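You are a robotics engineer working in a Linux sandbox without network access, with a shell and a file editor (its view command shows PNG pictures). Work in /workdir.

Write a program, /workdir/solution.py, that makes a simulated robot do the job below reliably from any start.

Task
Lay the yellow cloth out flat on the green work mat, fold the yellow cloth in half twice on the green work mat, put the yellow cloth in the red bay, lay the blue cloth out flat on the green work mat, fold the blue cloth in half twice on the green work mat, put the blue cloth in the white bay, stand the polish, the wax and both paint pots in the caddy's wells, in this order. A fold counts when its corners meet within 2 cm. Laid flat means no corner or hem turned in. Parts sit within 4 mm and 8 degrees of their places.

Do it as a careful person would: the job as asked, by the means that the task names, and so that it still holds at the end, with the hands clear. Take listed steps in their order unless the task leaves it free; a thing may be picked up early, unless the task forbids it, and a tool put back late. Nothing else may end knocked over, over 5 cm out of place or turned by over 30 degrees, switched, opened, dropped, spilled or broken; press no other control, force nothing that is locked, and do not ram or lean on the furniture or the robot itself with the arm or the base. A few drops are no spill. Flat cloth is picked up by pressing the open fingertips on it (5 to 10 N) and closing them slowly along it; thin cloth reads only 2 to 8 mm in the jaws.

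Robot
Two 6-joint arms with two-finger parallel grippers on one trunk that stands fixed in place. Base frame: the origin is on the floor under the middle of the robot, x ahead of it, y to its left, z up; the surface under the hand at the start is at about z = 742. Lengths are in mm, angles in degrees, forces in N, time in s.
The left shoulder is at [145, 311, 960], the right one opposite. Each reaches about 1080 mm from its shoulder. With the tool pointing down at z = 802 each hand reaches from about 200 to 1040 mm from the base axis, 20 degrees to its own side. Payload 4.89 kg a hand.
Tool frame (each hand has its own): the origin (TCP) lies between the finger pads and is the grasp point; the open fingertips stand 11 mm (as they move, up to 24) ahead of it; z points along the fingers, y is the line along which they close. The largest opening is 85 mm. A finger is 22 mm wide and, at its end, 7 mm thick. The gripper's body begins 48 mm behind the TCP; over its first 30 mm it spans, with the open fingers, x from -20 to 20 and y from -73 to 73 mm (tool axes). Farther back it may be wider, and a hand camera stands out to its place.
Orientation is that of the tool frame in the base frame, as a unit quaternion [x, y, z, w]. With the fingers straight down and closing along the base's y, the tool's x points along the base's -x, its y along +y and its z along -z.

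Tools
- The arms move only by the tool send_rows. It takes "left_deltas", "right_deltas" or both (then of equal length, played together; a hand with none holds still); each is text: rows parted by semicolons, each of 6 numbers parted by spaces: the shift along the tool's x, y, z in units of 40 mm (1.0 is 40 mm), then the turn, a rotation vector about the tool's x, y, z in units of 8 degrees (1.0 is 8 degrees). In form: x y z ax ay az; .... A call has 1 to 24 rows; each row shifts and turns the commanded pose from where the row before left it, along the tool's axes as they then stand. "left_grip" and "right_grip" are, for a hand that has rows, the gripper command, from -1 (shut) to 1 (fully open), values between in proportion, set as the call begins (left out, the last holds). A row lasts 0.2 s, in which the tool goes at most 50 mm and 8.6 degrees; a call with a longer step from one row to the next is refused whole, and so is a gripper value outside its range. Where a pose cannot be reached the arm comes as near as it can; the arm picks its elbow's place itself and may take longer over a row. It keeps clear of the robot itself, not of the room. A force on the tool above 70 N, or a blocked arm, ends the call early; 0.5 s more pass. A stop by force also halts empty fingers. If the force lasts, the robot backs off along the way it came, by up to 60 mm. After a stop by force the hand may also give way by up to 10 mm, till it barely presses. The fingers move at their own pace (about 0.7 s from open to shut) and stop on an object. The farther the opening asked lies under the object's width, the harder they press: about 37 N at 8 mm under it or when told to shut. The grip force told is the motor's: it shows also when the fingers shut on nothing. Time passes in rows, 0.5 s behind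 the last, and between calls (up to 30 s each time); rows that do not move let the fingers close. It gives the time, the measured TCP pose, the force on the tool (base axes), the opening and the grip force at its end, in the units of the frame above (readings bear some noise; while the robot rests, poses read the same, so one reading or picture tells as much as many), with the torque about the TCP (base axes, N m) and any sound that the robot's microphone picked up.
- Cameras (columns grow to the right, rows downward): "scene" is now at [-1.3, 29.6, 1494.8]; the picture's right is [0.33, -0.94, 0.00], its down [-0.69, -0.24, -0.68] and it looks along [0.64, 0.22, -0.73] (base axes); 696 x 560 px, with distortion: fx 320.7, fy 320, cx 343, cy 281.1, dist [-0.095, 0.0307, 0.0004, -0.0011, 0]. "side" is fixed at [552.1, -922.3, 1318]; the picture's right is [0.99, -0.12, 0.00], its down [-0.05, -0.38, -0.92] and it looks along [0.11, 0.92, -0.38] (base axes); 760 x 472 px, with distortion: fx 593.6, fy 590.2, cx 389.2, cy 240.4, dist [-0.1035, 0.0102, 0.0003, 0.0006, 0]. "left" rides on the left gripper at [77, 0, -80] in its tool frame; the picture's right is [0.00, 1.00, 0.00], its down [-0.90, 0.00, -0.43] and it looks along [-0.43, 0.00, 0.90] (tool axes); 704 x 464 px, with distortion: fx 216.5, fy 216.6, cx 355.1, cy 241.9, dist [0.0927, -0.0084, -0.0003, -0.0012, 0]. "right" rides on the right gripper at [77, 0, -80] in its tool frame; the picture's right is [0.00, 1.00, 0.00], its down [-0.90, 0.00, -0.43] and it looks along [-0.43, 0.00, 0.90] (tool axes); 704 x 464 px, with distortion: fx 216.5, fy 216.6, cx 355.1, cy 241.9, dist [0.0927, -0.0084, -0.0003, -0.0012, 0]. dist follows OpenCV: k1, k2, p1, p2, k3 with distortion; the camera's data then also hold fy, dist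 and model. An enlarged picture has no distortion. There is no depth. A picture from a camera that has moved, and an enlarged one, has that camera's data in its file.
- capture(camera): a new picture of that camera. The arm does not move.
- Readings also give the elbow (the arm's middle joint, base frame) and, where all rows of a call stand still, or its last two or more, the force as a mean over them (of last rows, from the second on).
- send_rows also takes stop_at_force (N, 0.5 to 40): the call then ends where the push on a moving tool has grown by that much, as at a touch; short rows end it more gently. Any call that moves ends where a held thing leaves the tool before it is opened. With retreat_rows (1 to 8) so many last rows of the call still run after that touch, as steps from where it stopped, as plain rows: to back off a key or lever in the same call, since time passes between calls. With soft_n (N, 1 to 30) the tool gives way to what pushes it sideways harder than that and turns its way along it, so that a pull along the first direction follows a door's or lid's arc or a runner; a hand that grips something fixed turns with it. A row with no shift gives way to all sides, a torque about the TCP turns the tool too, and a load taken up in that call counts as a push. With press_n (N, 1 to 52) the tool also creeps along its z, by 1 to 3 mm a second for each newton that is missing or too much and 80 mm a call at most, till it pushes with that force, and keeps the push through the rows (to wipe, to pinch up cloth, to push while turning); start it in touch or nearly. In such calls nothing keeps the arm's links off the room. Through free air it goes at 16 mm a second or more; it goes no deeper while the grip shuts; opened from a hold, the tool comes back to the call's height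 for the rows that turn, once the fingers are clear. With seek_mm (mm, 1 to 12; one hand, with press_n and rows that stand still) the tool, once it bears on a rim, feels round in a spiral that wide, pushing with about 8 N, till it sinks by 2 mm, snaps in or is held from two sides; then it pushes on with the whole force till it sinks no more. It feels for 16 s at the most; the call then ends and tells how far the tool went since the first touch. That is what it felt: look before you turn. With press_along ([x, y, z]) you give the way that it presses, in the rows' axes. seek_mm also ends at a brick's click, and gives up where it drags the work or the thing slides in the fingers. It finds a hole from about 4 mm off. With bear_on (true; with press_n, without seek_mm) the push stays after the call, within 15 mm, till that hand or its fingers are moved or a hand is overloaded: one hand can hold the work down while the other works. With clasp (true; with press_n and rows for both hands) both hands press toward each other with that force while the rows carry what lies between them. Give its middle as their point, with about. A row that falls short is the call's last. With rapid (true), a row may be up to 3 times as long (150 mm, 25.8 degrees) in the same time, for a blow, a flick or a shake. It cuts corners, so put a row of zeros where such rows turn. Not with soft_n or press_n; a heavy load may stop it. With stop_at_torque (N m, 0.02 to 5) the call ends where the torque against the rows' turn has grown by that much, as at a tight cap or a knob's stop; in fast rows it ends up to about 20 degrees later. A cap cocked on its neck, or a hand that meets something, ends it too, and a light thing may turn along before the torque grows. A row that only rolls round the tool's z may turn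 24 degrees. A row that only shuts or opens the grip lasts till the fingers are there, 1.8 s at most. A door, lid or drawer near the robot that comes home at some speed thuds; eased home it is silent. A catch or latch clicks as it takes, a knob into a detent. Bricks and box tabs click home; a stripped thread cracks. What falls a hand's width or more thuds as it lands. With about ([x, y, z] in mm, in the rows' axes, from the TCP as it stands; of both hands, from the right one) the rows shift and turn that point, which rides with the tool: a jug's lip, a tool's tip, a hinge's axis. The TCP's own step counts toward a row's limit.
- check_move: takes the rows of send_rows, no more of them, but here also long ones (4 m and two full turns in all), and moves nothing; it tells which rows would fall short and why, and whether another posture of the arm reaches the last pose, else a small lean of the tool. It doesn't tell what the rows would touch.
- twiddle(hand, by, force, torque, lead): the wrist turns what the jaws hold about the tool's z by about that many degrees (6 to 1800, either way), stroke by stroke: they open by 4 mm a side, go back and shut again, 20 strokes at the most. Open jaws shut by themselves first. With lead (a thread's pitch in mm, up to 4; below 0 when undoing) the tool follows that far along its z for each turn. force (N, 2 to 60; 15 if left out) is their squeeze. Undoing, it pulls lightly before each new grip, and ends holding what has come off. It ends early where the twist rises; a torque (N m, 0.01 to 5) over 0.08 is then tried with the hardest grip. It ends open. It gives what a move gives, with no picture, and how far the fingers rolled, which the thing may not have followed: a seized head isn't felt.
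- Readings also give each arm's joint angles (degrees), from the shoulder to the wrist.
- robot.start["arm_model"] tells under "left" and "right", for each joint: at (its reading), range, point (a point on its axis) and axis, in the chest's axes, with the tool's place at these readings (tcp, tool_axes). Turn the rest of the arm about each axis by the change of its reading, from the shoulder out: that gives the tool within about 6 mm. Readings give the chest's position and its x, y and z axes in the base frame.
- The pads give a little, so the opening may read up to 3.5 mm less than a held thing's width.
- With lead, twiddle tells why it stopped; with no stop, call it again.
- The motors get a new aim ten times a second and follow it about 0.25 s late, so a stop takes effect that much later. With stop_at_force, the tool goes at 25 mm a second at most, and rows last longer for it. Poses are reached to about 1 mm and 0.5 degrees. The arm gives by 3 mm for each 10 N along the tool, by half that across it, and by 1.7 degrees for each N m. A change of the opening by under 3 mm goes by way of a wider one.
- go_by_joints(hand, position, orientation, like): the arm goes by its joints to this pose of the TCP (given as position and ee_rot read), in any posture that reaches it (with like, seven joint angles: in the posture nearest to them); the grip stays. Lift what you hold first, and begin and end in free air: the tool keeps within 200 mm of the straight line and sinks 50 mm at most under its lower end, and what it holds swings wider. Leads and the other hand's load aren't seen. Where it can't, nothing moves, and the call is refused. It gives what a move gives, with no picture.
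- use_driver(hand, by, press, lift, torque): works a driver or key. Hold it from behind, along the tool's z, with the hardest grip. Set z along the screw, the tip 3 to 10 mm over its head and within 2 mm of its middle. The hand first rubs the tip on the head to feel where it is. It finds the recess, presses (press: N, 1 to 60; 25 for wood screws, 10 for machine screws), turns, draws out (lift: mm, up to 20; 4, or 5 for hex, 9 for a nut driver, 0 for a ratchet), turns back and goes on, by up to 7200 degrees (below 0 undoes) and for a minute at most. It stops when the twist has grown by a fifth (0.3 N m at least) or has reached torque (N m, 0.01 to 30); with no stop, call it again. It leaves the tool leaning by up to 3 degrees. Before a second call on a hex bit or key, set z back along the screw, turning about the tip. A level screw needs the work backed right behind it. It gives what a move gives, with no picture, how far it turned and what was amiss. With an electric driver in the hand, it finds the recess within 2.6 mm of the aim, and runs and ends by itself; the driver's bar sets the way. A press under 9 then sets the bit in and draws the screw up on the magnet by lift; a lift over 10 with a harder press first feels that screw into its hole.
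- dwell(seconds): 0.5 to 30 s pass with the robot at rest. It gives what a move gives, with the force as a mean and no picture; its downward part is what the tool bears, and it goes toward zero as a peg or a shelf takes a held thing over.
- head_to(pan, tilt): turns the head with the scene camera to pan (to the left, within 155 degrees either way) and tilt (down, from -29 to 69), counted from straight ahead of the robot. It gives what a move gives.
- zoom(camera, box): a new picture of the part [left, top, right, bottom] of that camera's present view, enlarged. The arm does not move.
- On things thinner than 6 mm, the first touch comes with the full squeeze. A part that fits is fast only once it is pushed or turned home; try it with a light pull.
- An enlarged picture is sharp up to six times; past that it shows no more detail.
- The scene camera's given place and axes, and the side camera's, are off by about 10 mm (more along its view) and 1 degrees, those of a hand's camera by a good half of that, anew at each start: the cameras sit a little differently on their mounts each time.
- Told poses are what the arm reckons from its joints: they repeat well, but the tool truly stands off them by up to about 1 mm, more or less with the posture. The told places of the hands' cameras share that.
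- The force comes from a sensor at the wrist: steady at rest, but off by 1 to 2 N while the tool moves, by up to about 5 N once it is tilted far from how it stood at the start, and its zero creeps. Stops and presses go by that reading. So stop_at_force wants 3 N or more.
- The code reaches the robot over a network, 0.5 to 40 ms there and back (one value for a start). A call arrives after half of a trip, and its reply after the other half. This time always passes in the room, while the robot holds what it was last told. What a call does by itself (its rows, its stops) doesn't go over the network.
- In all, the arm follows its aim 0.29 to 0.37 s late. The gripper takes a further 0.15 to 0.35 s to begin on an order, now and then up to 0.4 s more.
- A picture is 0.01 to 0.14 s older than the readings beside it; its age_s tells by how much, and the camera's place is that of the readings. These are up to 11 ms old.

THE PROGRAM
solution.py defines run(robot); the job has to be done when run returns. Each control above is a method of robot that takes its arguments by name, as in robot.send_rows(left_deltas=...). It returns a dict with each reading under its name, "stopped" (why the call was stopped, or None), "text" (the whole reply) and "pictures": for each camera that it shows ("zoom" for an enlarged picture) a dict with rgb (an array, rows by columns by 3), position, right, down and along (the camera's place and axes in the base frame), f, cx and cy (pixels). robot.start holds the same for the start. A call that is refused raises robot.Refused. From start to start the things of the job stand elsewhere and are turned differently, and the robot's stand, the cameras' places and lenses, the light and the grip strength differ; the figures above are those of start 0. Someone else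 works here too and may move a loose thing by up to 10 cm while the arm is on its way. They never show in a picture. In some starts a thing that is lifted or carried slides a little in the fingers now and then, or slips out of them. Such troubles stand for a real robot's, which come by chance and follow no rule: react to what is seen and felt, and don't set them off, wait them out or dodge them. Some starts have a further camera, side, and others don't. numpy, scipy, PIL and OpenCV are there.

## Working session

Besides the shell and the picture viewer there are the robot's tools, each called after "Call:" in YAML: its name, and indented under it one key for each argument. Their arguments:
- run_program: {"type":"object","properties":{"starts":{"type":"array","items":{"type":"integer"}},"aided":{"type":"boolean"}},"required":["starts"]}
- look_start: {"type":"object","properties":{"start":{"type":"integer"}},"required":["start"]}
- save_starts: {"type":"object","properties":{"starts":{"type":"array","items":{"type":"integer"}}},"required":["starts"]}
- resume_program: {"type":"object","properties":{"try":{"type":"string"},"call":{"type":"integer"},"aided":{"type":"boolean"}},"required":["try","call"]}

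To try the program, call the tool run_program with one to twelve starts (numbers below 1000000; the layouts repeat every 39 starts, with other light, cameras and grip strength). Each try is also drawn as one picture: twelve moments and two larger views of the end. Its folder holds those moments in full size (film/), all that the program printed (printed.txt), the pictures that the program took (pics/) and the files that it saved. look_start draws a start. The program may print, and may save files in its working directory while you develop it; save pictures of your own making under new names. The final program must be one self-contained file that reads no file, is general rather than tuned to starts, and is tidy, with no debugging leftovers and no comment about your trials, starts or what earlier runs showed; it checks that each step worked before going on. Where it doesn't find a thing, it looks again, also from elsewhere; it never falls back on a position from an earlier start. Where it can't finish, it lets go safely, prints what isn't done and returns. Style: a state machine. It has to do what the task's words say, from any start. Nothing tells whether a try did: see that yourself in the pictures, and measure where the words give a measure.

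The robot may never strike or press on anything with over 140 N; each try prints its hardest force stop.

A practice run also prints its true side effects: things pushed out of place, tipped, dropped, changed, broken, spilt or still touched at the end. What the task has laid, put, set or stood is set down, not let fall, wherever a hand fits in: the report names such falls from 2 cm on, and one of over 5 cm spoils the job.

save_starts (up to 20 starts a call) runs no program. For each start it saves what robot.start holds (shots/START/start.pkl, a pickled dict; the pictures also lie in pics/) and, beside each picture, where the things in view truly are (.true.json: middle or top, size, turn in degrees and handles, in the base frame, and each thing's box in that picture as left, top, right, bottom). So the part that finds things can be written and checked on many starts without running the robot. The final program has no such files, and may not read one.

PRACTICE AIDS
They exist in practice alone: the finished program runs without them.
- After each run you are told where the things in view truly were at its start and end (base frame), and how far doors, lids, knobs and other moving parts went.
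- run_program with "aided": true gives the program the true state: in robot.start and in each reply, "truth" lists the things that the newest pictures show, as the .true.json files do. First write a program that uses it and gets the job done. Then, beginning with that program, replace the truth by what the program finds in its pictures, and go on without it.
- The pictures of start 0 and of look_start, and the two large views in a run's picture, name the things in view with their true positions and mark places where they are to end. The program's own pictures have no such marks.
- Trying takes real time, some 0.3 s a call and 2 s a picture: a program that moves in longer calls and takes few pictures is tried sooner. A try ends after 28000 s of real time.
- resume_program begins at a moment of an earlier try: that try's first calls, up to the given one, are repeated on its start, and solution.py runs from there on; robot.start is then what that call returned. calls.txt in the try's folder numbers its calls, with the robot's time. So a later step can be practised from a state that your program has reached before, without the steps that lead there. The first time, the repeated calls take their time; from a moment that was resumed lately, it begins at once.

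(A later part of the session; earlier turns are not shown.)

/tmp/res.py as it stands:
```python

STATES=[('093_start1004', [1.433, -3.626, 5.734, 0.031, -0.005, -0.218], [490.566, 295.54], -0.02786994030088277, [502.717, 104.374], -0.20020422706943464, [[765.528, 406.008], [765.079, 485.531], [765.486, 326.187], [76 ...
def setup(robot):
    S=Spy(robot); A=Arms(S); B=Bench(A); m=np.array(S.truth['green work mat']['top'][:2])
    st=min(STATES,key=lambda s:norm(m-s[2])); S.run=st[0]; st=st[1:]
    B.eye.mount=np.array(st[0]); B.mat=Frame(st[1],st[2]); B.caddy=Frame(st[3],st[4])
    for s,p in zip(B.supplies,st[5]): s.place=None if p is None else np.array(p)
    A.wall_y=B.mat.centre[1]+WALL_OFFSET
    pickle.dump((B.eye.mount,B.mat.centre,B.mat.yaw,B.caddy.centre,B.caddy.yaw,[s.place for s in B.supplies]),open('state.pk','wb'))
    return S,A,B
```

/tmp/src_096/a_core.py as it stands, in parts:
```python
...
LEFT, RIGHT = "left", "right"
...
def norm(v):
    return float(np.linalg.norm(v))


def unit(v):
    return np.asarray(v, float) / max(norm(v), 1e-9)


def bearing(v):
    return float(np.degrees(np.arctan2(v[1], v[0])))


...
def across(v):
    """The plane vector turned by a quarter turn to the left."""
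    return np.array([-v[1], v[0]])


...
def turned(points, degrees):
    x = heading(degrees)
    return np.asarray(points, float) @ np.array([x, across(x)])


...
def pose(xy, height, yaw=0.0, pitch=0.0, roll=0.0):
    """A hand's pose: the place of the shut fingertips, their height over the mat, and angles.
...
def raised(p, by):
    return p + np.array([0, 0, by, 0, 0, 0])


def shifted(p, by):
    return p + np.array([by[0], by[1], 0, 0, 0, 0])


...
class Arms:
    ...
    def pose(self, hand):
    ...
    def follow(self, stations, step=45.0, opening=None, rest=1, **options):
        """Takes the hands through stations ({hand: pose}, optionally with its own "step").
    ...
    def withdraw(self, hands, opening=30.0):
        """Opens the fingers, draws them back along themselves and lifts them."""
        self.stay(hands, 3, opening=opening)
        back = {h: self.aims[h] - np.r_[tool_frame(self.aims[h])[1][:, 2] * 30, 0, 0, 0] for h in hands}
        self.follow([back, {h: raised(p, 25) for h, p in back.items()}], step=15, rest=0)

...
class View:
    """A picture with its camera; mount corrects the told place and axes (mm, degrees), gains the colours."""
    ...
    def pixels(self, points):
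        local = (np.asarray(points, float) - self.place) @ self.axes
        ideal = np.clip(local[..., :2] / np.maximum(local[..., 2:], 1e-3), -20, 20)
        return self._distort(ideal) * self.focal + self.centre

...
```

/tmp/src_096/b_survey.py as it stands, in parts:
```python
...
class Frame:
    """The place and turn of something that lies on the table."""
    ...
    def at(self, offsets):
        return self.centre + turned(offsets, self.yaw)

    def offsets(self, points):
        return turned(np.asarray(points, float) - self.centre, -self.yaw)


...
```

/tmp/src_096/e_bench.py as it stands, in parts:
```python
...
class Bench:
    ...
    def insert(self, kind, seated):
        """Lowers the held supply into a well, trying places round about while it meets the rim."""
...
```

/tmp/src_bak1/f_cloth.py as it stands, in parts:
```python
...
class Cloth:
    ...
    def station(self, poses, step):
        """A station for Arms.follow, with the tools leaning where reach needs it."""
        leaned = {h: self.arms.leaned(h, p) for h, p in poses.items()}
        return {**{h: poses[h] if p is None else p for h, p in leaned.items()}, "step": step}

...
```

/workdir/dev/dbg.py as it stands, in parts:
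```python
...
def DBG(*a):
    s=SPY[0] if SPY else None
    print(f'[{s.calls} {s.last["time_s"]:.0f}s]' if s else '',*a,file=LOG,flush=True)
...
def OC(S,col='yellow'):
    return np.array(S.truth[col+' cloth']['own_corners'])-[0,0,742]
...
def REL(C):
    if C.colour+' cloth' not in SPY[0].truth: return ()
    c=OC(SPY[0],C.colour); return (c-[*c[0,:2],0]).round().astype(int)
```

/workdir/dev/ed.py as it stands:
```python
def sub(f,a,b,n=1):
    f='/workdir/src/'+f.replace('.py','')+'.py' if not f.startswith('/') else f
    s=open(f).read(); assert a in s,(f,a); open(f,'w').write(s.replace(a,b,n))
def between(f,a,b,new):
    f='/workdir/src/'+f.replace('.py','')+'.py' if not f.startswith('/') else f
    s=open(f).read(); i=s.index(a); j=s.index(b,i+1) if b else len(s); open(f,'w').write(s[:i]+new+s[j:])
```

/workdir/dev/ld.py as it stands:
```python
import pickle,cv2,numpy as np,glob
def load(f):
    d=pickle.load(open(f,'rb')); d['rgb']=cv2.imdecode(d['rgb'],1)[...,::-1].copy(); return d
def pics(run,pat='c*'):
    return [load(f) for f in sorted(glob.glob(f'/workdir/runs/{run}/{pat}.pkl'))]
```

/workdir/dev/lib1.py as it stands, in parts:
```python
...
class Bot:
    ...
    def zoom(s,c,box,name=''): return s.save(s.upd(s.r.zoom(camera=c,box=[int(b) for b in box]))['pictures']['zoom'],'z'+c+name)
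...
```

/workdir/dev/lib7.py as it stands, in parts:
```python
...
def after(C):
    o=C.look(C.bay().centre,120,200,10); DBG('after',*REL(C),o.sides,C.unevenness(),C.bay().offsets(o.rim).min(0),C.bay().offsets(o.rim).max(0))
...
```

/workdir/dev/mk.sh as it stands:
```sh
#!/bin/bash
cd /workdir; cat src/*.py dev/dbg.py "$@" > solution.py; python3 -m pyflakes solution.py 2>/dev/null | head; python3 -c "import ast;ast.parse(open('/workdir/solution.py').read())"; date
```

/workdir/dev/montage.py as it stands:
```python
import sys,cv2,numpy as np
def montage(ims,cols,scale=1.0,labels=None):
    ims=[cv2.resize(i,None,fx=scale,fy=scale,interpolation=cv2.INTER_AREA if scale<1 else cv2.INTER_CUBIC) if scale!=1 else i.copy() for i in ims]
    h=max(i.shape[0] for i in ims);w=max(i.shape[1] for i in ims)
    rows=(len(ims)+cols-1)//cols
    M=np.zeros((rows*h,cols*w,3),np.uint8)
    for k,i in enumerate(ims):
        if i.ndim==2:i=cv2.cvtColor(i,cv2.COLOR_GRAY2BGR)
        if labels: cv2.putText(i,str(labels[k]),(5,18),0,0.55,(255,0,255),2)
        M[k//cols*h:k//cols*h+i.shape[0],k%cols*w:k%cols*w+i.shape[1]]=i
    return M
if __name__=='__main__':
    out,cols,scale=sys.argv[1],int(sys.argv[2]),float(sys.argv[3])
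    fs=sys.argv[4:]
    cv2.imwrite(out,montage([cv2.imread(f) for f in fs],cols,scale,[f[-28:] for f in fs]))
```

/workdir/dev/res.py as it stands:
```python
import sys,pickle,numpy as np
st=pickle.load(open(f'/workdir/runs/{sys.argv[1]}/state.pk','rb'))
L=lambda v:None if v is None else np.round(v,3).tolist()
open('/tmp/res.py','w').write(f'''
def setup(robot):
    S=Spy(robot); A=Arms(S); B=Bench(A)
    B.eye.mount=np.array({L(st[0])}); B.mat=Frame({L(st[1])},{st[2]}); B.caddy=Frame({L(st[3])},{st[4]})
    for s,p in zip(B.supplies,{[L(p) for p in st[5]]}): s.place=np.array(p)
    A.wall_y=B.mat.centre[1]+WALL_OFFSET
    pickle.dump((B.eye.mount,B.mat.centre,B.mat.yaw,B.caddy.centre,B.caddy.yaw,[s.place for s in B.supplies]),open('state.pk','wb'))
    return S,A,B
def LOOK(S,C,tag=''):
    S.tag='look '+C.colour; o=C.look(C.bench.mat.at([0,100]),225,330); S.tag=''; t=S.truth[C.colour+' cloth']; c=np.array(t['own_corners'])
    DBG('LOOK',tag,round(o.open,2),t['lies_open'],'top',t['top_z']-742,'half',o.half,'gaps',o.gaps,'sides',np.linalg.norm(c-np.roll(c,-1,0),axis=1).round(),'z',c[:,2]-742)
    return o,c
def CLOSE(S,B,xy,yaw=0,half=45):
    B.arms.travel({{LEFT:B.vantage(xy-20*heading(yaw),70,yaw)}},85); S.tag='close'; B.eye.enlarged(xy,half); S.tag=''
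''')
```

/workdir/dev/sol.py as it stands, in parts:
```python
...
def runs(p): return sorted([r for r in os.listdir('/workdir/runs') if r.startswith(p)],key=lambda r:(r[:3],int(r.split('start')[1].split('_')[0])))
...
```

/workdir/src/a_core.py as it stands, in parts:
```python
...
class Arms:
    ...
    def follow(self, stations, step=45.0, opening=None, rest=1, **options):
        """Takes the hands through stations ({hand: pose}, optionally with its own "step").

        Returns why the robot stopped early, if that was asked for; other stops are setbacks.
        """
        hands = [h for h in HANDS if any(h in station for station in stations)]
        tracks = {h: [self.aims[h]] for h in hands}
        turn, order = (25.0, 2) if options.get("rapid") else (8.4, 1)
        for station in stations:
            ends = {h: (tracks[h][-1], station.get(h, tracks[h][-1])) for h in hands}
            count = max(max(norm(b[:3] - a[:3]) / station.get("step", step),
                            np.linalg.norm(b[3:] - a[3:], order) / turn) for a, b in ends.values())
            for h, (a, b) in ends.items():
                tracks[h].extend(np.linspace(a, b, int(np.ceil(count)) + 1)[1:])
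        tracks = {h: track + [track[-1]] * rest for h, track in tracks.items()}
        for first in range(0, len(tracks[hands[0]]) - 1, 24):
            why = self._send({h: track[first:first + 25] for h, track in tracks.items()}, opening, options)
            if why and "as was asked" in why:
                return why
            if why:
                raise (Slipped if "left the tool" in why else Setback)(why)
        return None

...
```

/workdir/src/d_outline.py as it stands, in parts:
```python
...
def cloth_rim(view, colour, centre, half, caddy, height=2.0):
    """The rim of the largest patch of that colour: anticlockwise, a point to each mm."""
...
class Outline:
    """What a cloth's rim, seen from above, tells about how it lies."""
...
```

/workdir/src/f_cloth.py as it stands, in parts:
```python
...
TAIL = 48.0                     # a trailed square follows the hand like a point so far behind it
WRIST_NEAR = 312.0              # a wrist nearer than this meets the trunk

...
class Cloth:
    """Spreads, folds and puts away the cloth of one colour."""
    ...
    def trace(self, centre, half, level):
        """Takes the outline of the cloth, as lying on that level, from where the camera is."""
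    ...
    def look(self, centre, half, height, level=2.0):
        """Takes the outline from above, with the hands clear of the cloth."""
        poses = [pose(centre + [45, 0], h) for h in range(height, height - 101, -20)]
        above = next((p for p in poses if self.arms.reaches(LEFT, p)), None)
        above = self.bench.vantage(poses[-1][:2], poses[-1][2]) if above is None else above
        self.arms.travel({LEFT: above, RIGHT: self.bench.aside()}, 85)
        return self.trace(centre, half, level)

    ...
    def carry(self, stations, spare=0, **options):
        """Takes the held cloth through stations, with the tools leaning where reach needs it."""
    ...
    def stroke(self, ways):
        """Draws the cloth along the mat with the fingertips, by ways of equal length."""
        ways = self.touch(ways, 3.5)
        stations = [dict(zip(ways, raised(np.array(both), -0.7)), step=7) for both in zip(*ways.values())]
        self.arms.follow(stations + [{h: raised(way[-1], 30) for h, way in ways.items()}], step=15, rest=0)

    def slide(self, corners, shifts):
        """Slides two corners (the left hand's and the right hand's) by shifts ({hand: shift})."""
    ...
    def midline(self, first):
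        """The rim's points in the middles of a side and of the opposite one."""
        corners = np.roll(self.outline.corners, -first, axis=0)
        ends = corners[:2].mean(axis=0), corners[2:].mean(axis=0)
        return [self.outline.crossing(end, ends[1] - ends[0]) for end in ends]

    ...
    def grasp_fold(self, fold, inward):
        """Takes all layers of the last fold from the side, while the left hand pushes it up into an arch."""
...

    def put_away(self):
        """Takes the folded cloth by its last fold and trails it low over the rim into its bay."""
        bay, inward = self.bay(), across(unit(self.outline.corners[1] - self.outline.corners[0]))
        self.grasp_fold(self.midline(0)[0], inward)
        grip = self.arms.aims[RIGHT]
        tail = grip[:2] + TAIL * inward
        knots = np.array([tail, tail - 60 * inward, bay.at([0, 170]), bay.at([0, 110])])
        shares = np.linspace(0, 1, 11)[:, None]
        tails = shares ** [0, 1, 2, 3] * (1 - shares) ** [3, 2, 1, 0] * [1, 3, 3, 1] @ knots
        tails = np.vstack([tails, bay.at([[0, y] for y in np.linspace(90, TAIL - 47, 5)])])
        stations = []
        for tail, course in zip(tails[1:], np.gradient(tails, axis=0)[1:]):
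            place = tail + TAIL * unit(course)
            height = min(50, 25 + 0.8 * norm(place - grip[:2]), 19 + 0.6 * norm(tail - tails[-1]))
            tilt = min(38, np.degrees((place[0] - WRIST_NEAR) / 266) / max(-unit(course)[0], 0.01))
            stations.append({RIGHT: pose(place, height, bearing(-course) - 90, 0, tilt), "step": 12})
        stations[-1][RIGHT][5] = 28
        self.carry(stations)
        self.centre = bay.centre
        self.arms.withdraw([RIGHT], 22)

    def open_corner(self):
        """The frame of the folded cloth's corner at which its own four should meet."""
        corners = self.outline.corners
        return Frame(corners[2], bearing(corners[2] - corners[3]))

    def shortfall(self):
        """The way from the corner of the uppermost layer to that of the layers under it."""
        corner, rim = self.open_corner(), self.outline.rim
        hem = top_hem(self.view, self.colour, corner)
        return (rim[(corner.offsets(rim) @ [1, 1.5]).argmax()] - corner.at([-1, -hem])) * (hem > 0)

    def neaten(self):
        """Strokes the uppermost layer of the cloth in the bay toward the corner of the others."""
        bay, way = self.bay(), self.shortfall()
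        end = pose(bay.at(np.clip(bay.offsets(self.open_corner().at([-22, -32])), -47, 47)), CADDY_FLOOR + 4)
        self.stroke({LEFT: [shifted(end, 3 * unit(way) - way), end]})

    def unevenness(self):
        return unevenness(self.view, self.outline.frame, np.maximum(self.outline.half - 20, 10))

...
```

View /tmp/m.png

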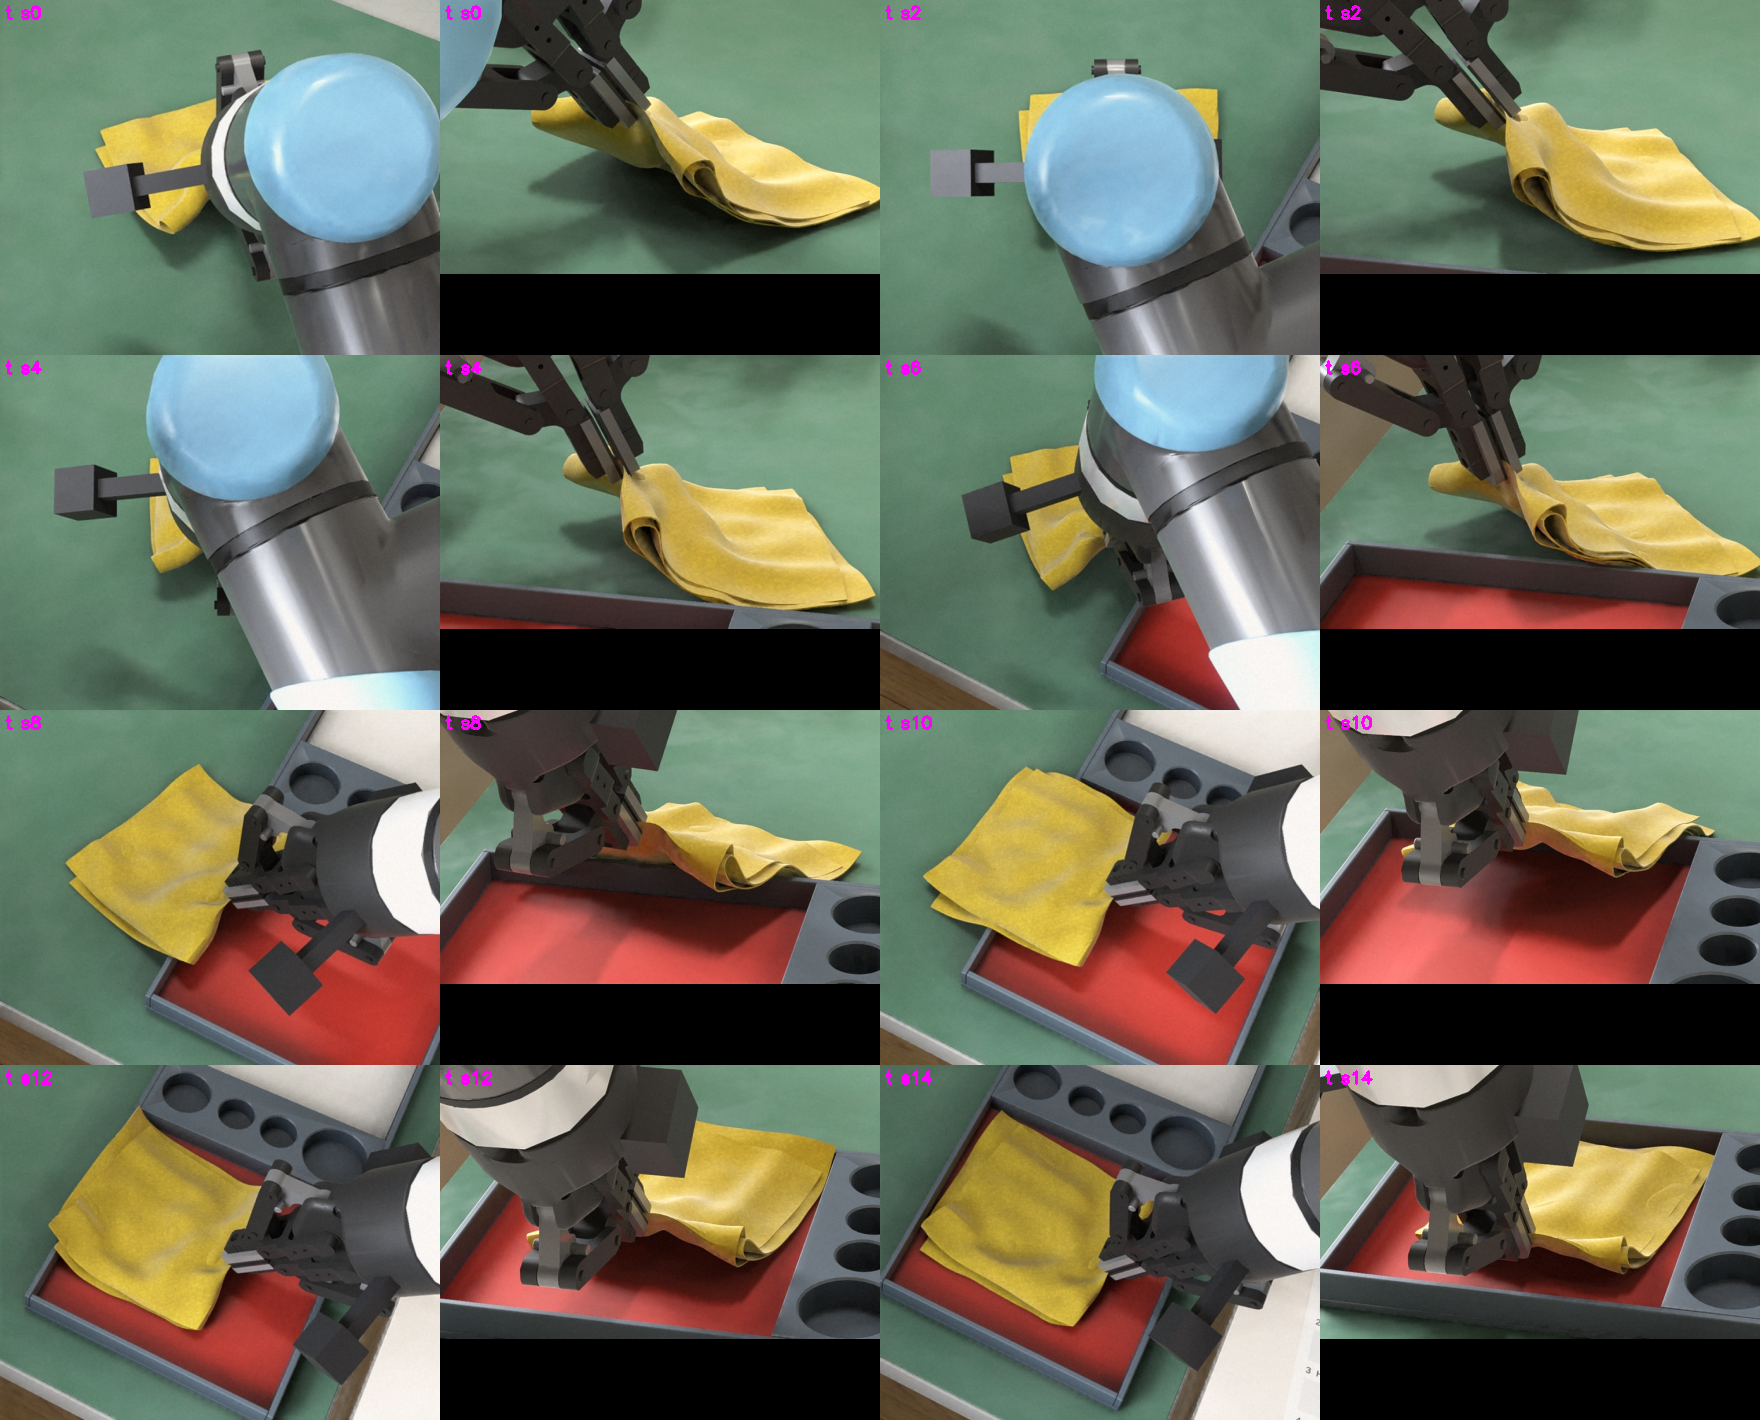

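```bash
cd /workdir && cat > /tmp/md.py <<'EOF'
exec(open('/workdir/dev/sol.py').read())
import re
f=lambda v:' '.join(f'{x:3.0f}'+(',' if i%2 else '') for i,x in enumerate(v))
R=[]
for r in [r for p in sys.argv[1].split(',') for r in runs(p)]:
    if not os.path.exists(f'/workdir/runs/{r}/state.pk'): continue
    st=pickle.load(open(f'/workdir/runs/{r}/state.pk','rb')); K=Frame(st[3],st[4]); seq=[]; row=None; lc=-99
    for l in open(f'/workdir/runs/{r}/log.txt'):
        m=re.search(r'inspect > (\w+)|   strip|check_square >|check_bay >',l)
        if not m: continue
        if m[1] in('spread','trail','make_room','check_bay','check_square','draw_clear'): seq=[]; continue
        c=int(l[1:].split()[0]); d=load(f'/workdir/runs/{r}/c{c:04d}_zoom.pkl'); col='blue' if 'blue' in d['tag'] else 'yellow'; C=np.array(d['truth'][col+' cloth']['own_corners'])
        if m[1]:
            v=View(d,st[0]); o=Outline(cloth_rim(v,col,C[:,:2].mean(0),250,K)); i=np.linalg.norm(C[:,:2]-o.corners[3],axis=1).argmin()
            sk=norm(o.corners[3]-o.corners[1])-norm(o.corners[2]-o.corners[0]); seq.append(f"{sk*(1 if i%2==0 else -1):.0f}{m[1][:2]}"); last=(sk,o)
        elif 'strip' in m[0]:
            o=np.argsort(-C[:,1]); order=sorted(o[:2],key=lambda i:C[i,2])+sorted(o[2:],key=lambda i:-C[i,2])
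            row=dict(n=f'{r[:3]} {r[9:]:>4} {col[0]} c{c:3d} '+'AB'[order[0]%2]+f' skew {last[0]:3.0f}',s=np.r_[(C[order[0]]-C[order[1]])[:2],(C[order[3]]-C[order[2]])[:2]],seq=' '.join(seq)); R.append(row); seq=[]
        elif row is not None:
            k='q' if 'square' in m[0] else 'b'
            if k not in row: Q=C[order]; row[k]=(Q-Q[1])[[0,2,3],:2].ravel(); row[k+'m']=np.linalg.norm(Q[:,None]-Q,axis=-1).max()
for r in sorted(R,key=lambda r:r['n'][16]): print(r['n'],f(r['s']),'|',*((f(r['q'][2:]),round(r['qm'])) if 'q' in r else ()),'|',*((f(r['b']),round(r['bm'])) if 'b' in r else ()),'|',r['seq'])
EOF
python3 /tmp/md.py 080,086,093
```

```text
080    4 y c196 A skew  10  -2  13,  -2   8, |   6  27,   8  14, 28 | | 23sm 15to 19tu 10to 10fo
080    9 y c290 A skew  10   1   7,   0   5, |  -3  23,   5  11, 24 | | 6sm 8to 5to 13to 6st 2to 10tu 14to 24tu 6to 10fo
080    9 y c450 A skew  -0  26   8,  -2   7, |  17  22,  21  10, 28 |  10   0,   4   4,   9  -6, 12 | 9sm 10to 11tu 2to 8st 0fo
080   11 y c236 A skew   2   4   2,  -6   1, |   1  12,   0   8, 13 |  -3   1,  -4   7,  -2   0, 8 | -4sm -7to 12to 6to 1tu 9to 7st 2fo
080   26 y c339 A skew  -7   0  10,   5  -7, | | | -5sm -3to 19to 11st -5to -0tu -11to -7fo
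080   27 y c158 A skew  14  -6   6,  -5  14, |  -2  23,  -2   5, 23 |  -4   6, -12  20,  -5   2, 27 | 13sm 14fo
080   27 y c306 A skew  -1  10  -7,   7   4, |   1   9,   7   0, 21 | | 11sm 29st -21st 1fo
080   35 b c312 A skew  10   4  12,  -2  -1, |   8  19,   8  10, 21 |   0   5,   3  19,   6   2, 19 | 6sm 8to 4tu 5to 10fo
080   37 y c163 A skew  -6   4  10, -31   4, |  -5  26,  -8   7, 26 | | 7sm 10st 6fo
080   37 y c262 A skew  17  -9  14,   0  15, |   1  33,   5  19, 33 | | 14sm 17fo
086   39 y c283 A skew -10   5  -2,  -4  -2, |   2   3,   5   5, 12 |   4   0,   2  -2,   1   0, 9 | 2to -3to 5tu -46to -44st -10fo
086   42 y c146 A skew  11   0   8,  -3   4, |   0  13,   1   4, 13 |   1   5,  -2   8,   7 -13, 23 | 10sm 11fo
086   42 b c266 A skew  14   0  12,   0   7, |   0  18,   3   7, 18 |  -3   8,  -2  10,  10 -14, 27 | 10sm 14fo
086   43 y c141 A skew  12  23   7,  -4  -4, |  11   3,  13   0, 17 |  14   3,   5   1,  19 -12, 24 | 13sm 12fo
086   48 y c156 A skew  -4  21   3,  -5  -4, |  12   2,  16  -5, 20 |  15   1,   3   1,  17 -29, 34 | 12sm 12st 4fo
086   55 y c200 A skew   5  -2   6,  -3   0, |  -8  11,  -4   8, 14 |  -2   2,  -8   6,  -6   5, 10 | -8sm 5fo
086   59 y c175 A skew  15  32  -1,  -6  -6, |  39 -10,  34  -9, 40 | | 9sm 12to 15tu 12to 15fo
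086   65 y c165 A skew   3   2  -1,  -4   3, |   0  -1,   0  -8, 9 |   3   0,  -3  -1,   4 -22, 22 | 0sm 3fo
086   65 b c321 A skew  13   4  14,  -3 -12, |   2  -3,  -8   9, 19 |  -4   7,   5  -8, -14  -5, 26 | 16sm 13to 17tu 11to 13fo
086   67 y c305 A skew  10  -2   6,  -3   6, |  -4   6,  -3  -1, 9 |   0   0,  -5   3,  -4  -1, 7 | 9sm 10fo
086   73 y c228 A skew   0  10  12,  -2  -8, |   7   5,  11   4, 22 |   2   5,  -1   4,   1   3, 15 | 14sm 17to 24to 36to 29st 4to 9tu -36to -33st 0fo
086   76 b c278 A skew  -7  -2   5,  -1  -1, |  -3   1,  -2   1, 6 |  -1   1,  -7  -1,   4 -28, 30 | 24sm 15st 20st -7fo
093 1004 y c157 A skew  17  -2   6,  -3   7, |   4  14,   2   3, 16 |  -2   0,   5   9,   5 -14, 23 | 17sm 13st 17fo
093 1008 b c348 A skew  11   1   6,  -6   4, |   1   3,   0  -5, 13 |   1   1,   1   2,  15 -24, 30 | 11sm 11fo
093 1012 y c177 A skew -12  -9  13,   3 -10, |  -2   6,   2   8, 16 | -11  11,  -5   5,  -2   4, 16 | 12fo
093 1013 y c192 A skew   9   0   9,  -3   8, |   4   7,   5  -5, 18 |  -1   8,   2   5,   8 -14, 25 | -4sm 9fo
093 1013 b c324 A skew  12   0   6,  -1   7, |   2   6,   4  -6, 13 |   0   4,  -1   3,   1 -18, 22 | 17sm 12fo
093 1018 b c375 A skew  12   2   5,  -2   8, |   1   6,   0  -5, 13 |   0   3,   1   5,   7 -23, 29 | 15sm 12fo
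093 1034 y c278 A skew   8  12   2,  -3   1, |  15  -3,  12  -9, 15 |   7   0,  13  -4,   9 -18, 20 | 20sm 8fo
093 1038 b c340 A skew  12   4   4,  -5   6, |  -3   1,  -2  -5, 13 |   3   3,  -8  -3,  -6 -14, 21 | 4sm 12fo
080    4 y c353 B skew   1  -1  -3,  -3  -2, |  -2   6,  -1   0, 17 |  -1  -1,  -1   1,   2  -6, 17 | 7sm 6st -1fo
080    4 b c476 B skew   1  -7   8,  24  15, | -17  17,   7  -2, 31 | | 11sm 10st -1fo
080   11 b c369 B skew  -3  -9   1,   1   1, |  -3  16,   0  13, 16 |  -4   1,  -2   3,   2   0, 6 | -4sm 3fo
080   14 y c206 B skew  14 -25  -5, -19   8, |   6  25,   5  12, 44 | | 5sm -14fo
080   27 y c447 B skew  10 -12   5,   2  -2, |  -7  17,  -6  22, 23 |  -3   2,  -4   5, -10  15, 19 | -1sm -10fo
080   33 y c175 B skew  -2 -16  -7,   9  -6, | -20   5,  -9   8, 22 |  -7   3, -21   1,  -4  -3, 21 | 15sm 2fo
080   35 y c159 B skew -14  -7  -5,   1  -4, |   5   8,   5   9, 18 |  -3  -2,   3  -1,   4  -2, 11 | 25sm 14fo
086   51 y c142 B skew  -5   2   0,  -6   2, |   6   5,  -1   1, 13 |   1  -1,   4   2,  -1  -2, 11 | -7sm -5fo
086   51 b c264 B skew  -5   5  -7,  -2  -4, |   4  -6,   4  -5, 10 |   1  -3,   2  -4,   3  -5, 8 | 10sm 17st 5fo
086   67 y c204 B skew -14  -2  -8,  -1  -2, |   3  -5,   5  -9, 12 |   1  -4,   2  -3,  26 -38, 47 | 5sm 14fo
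086   76 y c157 B skew -15  -1  -5,  -3 -14, |  -2  -8,   0  -3, 8 |  -1  -3,  -1  -5,   3  -5, 7 | 13sm 15fo
093 1002 y c454 B skew  -6  -2   2,  27  -8, | -25 -10,   0 -15, 27 | | 7sm 19st 7to 13tu 4to 6fo
093 1004 b c356 B skew  -9  -9 -27, -18  -7, |   1  -2, -17 -12, 29 | | 12sm 6to 10tu 5to 9fo
093 1008 y c208 B skew  -4   3  -2,  -3  -8, |   1   0,   1  -4, 15 |   1  -1,   1   1,  -2  -5, 14 | 11sm 4fo
093 1014 y c140 B skew -20 -11 -23,  -1  -8, |   0   1,   0   2, 27 |  -5  -3,   3   0,   3  -2, 9 | 23sm 20fo
093 1014 b c378 B skew  -6  -3 -12,  -4  -6, |  -1  -3,   1  -6, 8 |  -1  -5,  -8  -2,  -6  -5, 10 | 15sm 20st 3st 6fo
093 1018 y c241 B skew   6 -11 -16,  -4  -3, |   3  -2,   3  -5, 24 |  -3  -2,   3  -1,   4  -6, 16 | 5sm 7to 11to 7to 17tu -32to -34to -6tu -25to -18st -6fo
093 1023 y c309 B skew -20   0  -9,  -4 -15, |   1 -16,   2 -11, 16 |   1  -7,   0 -17,   3 -17, 18 | 1sm 20fo
093 1023 y c446 B skew -11 -11 -20,  -3 -11, |   8 -11,  10 -10, 26 | | 42sm 19st 11fo
093 1026 y c373 B skew -16 -16 -11,  -1  -5, |   9  -5,   8  -4, 21 |  -5  -3,   7  -1,  10  -8, 16 | 17sm 13st 21fo 18st 18st 16fo
093 1034 b c407 B skew  -3  -1 -10,  -6  -7, |   2  -7,  -1 -10, 12 |  -2  -5,   3  -5,   2 -12, 14 | 22sm 13st 3fo
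093 1038 y c187 B skew   5  -1   0,  -2  -4, |   1   3,   0   1, 4 |  -1  -1,   1   1,   2  -5, 6 | -6sm -0to -2tu -7to -5fo
```

```bash
cd /workdir && python3 - <<'EOF'
import sys; sys.path.insert(0,'/workdir/dev')
from ed import *
sub('f_cloth','''        stations = [dict(zip(ways, raised(np.array(both), -0.7)), step=7) for both in zip(*ways.values())]
        self.arms.follow(stations + [{h: raised(way[-1], 30) for h, way in ways.items()}], step=15, rest=0)
''','''        stations = [dict(zip(ways, raised(np.array(both), -0.7)), step=7) for both in zip(*ways.values())]
        stations[-1]["rest"] = 3
        self.arms.follow(stations + [{h: raised(way[-1], 30) for h, way in ways.items()}], step=15, rest=0)
''')
sub('a_core','''                tracks[h].extend(np.linspace(a, b, int(np.ceil(count)) + 1)[1:])
''','''                tracks[h] += [*np.linspace(a, b, int(np.ceil(count)) + 1)[1:], *[b] * station.get("rest", 0)]
''')
sub('a_core','optionally with its own "step")','optionally with its own "step" and "rest")')
sub('f_cloth','CADDY_FLOOR + 4)\n        self.stroke','CADDY_FLOOR + 1)\n        self.stroke')
EOF
cat > dev/e54.py <<'EOF'
def run(robot):
    S,A,B=setup(robot); C=Cloth(B,'yellow'); C.trace(np.array(S.truth['yellow cloth']['centre'][:2]),130,6); DBG('before',*REL(C),OC(S)[3])
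    for y,d in ((-50,-16),(-66,16),(-50,10)):
        f=C.open_corner(); p=pose(f.at([-22,y]),1.5); C.stroke({LEFT:[p,shifted(p,turned([0,d],f.yaw))]})
        o=C.look(C.outline.frame.centre,130,200,6); DBG(d,*REL(C),OC(S)[3],o.sides,C.shortfall())
EOF
dev/mk.sh /tmp/res.py dev/lib7.py dev/e54.py
```

```text
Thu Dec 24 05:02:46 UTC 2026
```

Call:
resume_program:
  try: "093_start1004"
  call: 170
  aided: true

```text
start 1004: the program ran to its end; ended at 366 s after 30 calls; force stops 0; side effects: none; picture: runs/099_start1004/film.png
truly, at the start (base frame, mm): yellow cloth middle [399.0, 710.0, 757.0], its own corners [[309.0, 709.0, 742.0], [381.0, 697.0, 741.0], [486.0, 667.0, 741.0], [479.0, 775.0, 743.0]], 24% lying open; green work mat top [490.0, 295.0, 742.0], turned -90.0 degrees; red bay top [389.0, 103.0, 746.0], turned -90.0 degrees; blue cloth middle [653.0, 676.0, 753.0], its own corners [[565.0, 704.0, 742.0], [621.0, 641.0, 741.0], [685.0, 631.0, 753.0], [655.0, 778.0, 742.0]], 30% lying open; white bay top [617.0, 103.0, 746.0], turned -90.0 degrees; polish bottle middle [652.0, 405.0, 786.0], turned 177.0 degrees; wax tin middle [509.0, 423.0, 760.0], turned 42.0 degrees; paint pot middle [677.0, 235.0, 762.0], turned -97.0 degrees; paint pot middle [601.0, 361.0, 762.0], turned 8.0 degrees; polishing caddy middle [503.0, 103.0, 752.0], turned -90.0 degrees; instruction sheet middle [385.0, -150.0, 750.0], its own corners [[273.0, -87.0, 750.0], [288.0, -235.0, 750.0], [497.0, -213.0, 750.0], [482.0, -66.0, 750.0]], 100% lying open; parts scale middle [665.0, -250.0, 759.0], turned -90.0 degrees; parts scale tare button middle [579.0, -305.0, 769.0], slid to -0.0 (shut 0.0, open 2.0)
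truly, at the end (base frame, mm): yellow cloth middle [566.0, 359.0, 746.0], its own corners [[628.0, 428.0, 749.0], [627.0, 417.0, 748.0], [623.0, 420.0, 743.0], [625.0, 413.0, 743.0]], 26% lying open; green work mat top [490.0, 295.0, 742.0], turned -90.0 degrees; red bay top [389.0, 103.0, 746.0], turned -90.0 degrees; blue cloth middle [653.0, 676.0, 753.0], its own corners [[565.0, 704.0, 742.0], [621.0, 641.0, 741.0], [685.0, 631.0, 753.0], [655.0, 778.0, 742.0]], 30% lying open; white bay top [617.0, 103.0, 746.0], turned -90.0 degrees; polish bottle middle [766.0, 405.0, 784.0], turned 177.0 degrees; wax tin middle [766.0, 486.0, 758.0], turned 42.0 degrees; paint pot middle [766.0, 244.0, 760.0], turned -97.0 degrees; paint pot middle [766.0, 325.0, 760.0], turned 8.0 degrees; instruction sheet middle [385.0, -150.0, 750.0], its own corners [[273.0, -87.0, 750.0], [288.0, -235.0, 750.0], [497.0, -213.0, 750.0], [482.0, -66.0, 750.0]], 100% lying open; parts scale tare button middle [579.0, -305.0, 769.0], slid to -0.0 (shut 0.0, open 2.0); polishing caddy middle [503.0, 103.0, 752.0], turned -90.0 degrees; parts scale middle [665.0, -250.0, 759.0], turned -90.0 degrees; art brush middle [650.0, -392.0, 755.0], turned -1.0 degrees; art brush middle [665.0, -420.0, 755.0], turned 2.0 degrees
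truly, parts that move: parts scale tare button slides from 0 (shut) to 2 (open) mm: -0 at the start, -0 to -0 on the way, -0 at the end
```

```bash
cd /workdir; d=$(ls -d runs/* | tail -1); echo $d; cut -c1-220 $d/log.txt; head -12 $d/trace.txt | cut -c1-200
```

```text
runs/099_start1004
[2 321s] before [0 0 7] [ -2 -11   5] [-6 -7  1] [ -4 -14   1] [627. 404.   1.]
[12 336s] -16 [0 0 7] [ -3 -12   6] [-6 -7  1] [ -5 -14   1] [630. 388.   1.] [134.5 135.8 131.6 123.7] [ 1.2 12.3]
[21 351s] 16 [0 0 7] [ -1 -11   6] [-5 -7  1] [ -4 -14   1] [627. 404.   1.] [133.8 136.9 131.7 123.3] [-0.4 11.7]
[30 366s] 10 [0 0 7] [ -1 -11   6] [-5 -8  1] [ -3 -15   1] [625. 413.   1.] [135.3 136.3 131.9 123.4] [-0.1 10.5]
3 322.6 l 4 [  4.7  14.4 160.3] {'left_grip': -1.0} -> [609.7 371.7  41.9] F [-0.4, 0.4, -0.2] m - w 0.0 
4 324.5 l 6 [ 0.  0. 29.] {} -> [609.7 372.   13. ] F [-0.7, -0.4, -0.5] m -0.3 w 0.0 
5 326.3 l 6 [0. 0. 9.] {'stop_at_force': 8} -> [609.7 371.9   3.5] F [-0.9, -0.6, -0.3] m -0.22 w 0.0 
6 327.8 l 4 [0.  0.  0.9] {} -> [609.7 371.9   3. ] F [-0.5, -0.5, 0.3] m 0.39 w 0.0 
7 329.2 l 4 [0.  0.  0.7] {} -> [609.7 371.8   2.8] F [-0.9, -0.5, 1.4] m 1.43 w 0.0 
8 330.7 l 4 [0.  0.  0.4] {} -> [609.8 371.8   2.8] F [-1.0, -0.6, 1.5] m 1.58 w 0.0 
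9 332.1 l 4 [0.  0.  0.4] {} -> [609.8 371.8   2.6] F [-1.0, -0.7, 3.9] m 3.89 w 0.0 
10 334.8 l 10 [  0.1 -16.  -31.5] {} -> [610.  356.2  33. ] F [-0.2, -0.5, -0.3] m - w 0.0 
11 336.4 l 5 [   2.3   -0.2 -167.4] {'left_grip': 1.0, 'right_grip': 1.0} -> [607.3 355.3 200.3] F [-0.3, -0.3, -0.2] m - w 85.2 
11 336.4 r 5 [1.1 1.3 1.5] {'left_grip': 1.0, 'right_grip': 1.0} -> [ 429.9 -125.3  199.5] F [-0.5, 0.4, 0.9] m - w 85.2 
13 338.6 l 4 [ -0.3 -14.9 158.5] {'left_grip': -1.0} -> [607.9 340.5  41.8] F [0.0, -0.2, 0.0] m - w 0.0 
14 340.4 l 6 [ 0.  0. 29.] {} -> [607.9 340.5  12.4] F [-0.2, -0.7, 0.1] m 0.02 w 0.0 
```

```bash
cd /workdir && cat > /tmp/te.py <<'EOF'
exec(open('/workdir/dev/sol.py').read())
ims=[];lab=[]
for n in (7,8,37,9,17,3):
    im=cv2.imread(f'/workdir/shots/{n}/pics/000_scene.png'); ims.append(im); lab.append(str(n))
cv2.imwrite('/tmp/m.png',montage(ims,3,0.85,lab))
EOF
python3 /tmp/te.py; cat dev/mock.py | head -70
```

```text
exec(open('/workdir/dev/sol.py').read())
DBG=lambda *a:None; TIPS=lambda *a:None; SPY=[type('S',(),{})()]
class MA(Arms):
    def __init__(s,m): s.wall_y=m[1]+545; s.aims={LEFT:pose([m[0],m[1]+100],300),RIGHT:pose([430,m[1]-420],200,50)}; s.rec=[]; s.readings={'time_s':0}; s.rapid=[]
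    def width(s,h): return 2.0
    def force(s,h): return np.array([0,0,np.clip(6*(2.5-s.aims[h][2]),0,6)])
    def pose(s,h): return s.aims[h].copy()
    def _send(s,tracks,opening,options):
        if options.get('rapid'):
            r=np.array([[x.split() for x in t.split(';')] for t in Arms._deltas(tracks).values()],float); s.rapid.append((r.shape[1],round(np.linalg.norm(r[...,:3],axis=-1).max()*40),round(np.linalg.norm(r[...,3:],axis=-1).max()*8)))
        for i in range(1,len(next(iter(tracks.values())))):
            s.aims.update({h:t[i] for h,t in tracks.items()}); s.rec.append(dict(s.aims))
    def rep(s):
        R=s.rec; s.rec=[]; W=lambda p:(tool_frame(p)[0]-242*tool_frame(p)[1][:,2])
        return f"n{len(R)} gap {min(hand_gap(r) for r in R):.0f} bad {[sum(not s.reaches(h,r[h]) for r in R) for h in HANDS]} st {[round(max(arm_shape(h,r[h])[1] for r in R)) for h in HANDS]} wx {min(W(r[RIGHT])[0] for r in R):.0f}"
def world(m):
    A=MA(m); B=Bench.__new__(Bench); B.arms=A; B.mat=Frame(m); B.caddy=Frame(np.add(m,CADDY_OFFSET)); B.supplies=[]; return A,B
def rect(c,half,yaw=0):
    k=Frame(c,yaw).at(SQUARE*half); return Outline(np.vstack([np.linspace(a,b,int(norm(b-a)),endpoint=False) for a,b in zip(k,np.roll(k,-1,0))]))
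MATS=[(490,95),(490,195),(490,295),(540,145),(540,245),(590,195),(640,45),(640,195),(640,245),(690,195),(740,145)]
```

View /tmp/m.png

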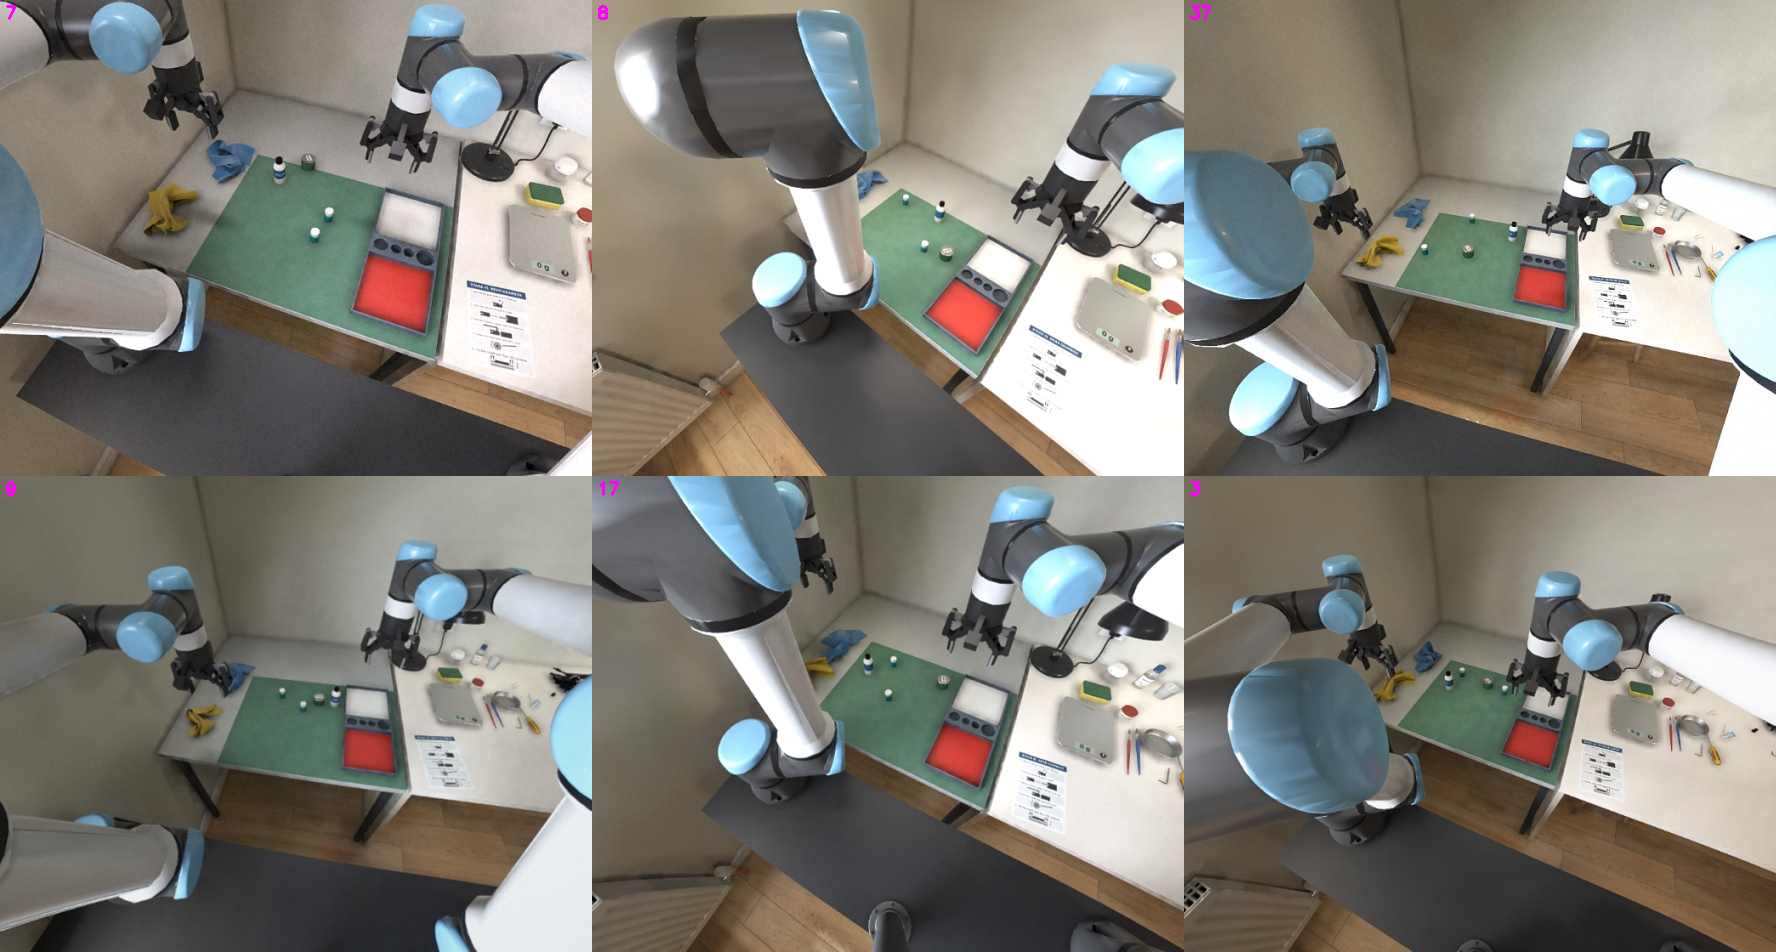

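```bash
cd /workdir && python3 - <<'EOF'
import sys; sys.path.insert(0,'/workdir/dev')
from ed import *
between('f_cloth','    def neaten','    def unevenness','')
between('f_cloth','    def put_away','    def open_corner','''    def put_away(self):
        """Takes the folded cloth by its last fold and trails it over the rim into its bay.

        The fold would roll if it were drawn along anything, so it comes down only at the end.
        """
        bay, inward = self.bay(), across(unit(self.outline.corners[1] - self.outline.corners[0]))
        self.grasp_fold(self.midline(0)[0], inward)
        grip = self.arms.aims[RIGHT]
        tail = grip[:2] + TAIL * inward
        knots = np.array([tail, tail - 60 * inward, bay.at([-4, 170]), bay.at([-4, 110])])
        shares = np.linspace(0, 1, 11)[:, None]
        tails = shares ** [0, 1, 2, 3] * (1 - shares) ** [3, 2, 1, 0] * [1, 3, 3, 1] @ knots
        tails = np.vstack([tails, bay.at([[-4, y] for y in np.linspace(90, TAIL - 50, 5)])])
        stations = []
        for tail, course in zip(tails[1:], np.gradient(tails, axis=0)[1:]):
            place = tail + TAIL * unit(course)
            height = min(25 + 0.8 * norm(place - grip[:2]), np.interp(bay.offsets(place)[1], *TOW_HEIGHTS))
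            tilt = min(38, np.degrees((place[0] - WRIST_NEAR) / 266) / max(-unit(course)[0], 0.01))
            stations.append({RIGHT: pose(place, height, bearing(-course) - 90, 0, tilt), "step": 12})
        self.carry(stations + [{RIGHT: pose(bay.at([-4, -48]), 19, bay.yaw, 0, 28), "step": 8}])
        self.centre = bay.centre
        self.arms.withdraw([RIGHT], 22)

''')
sub('f_cloth','WRIST_NEAR = ','''TOW_HEIGHTS = ((-50, 40, 135, 170), (46, 64, 64, 48))   # the hand's places along the bay, and its heights there
WRIST_NEAR = ''')
EOF
cat > dev/e55.py <<'EOF'
def run(robot):
    S,A,B=setup(robot); C=Cloth(B,'yellow'); C.trace(np.array(S.truth['yellow cloth']['centre'][:2]),130,6); DBG('before',*REL(C))
    v=View(S.capture(camera='side')['pictures']['side']); carry=C.carry
    def slow(st):
        for a,b in zip([0,7,8,9,11,13,15],[7,8,9,11,13,15,16]):
            carry(st[a:b]); p=A.aims[RIGHT]; px=v.pixels(np.array([[p[0]+i,p[1]+40+j,742+k] for i in(-95,95) for j in (-66,66) for k in (0,70)])); S.tag=f't s{b}'
            S.zoom(camera='side',box=[int(x) for x in (*px.min(0),*px.max(0))]); S.tag=''; DBG(b,C.bay().offsets(p[:2]).round(),p[2:].round(),*REL(C))
    C.carry=slow; C.put_away(); after(C)
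EOF
dev/mk.sh /tmp/res.py dev/lib7.py dev/e55.py
```

```text
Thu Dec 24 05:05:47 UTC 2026
```

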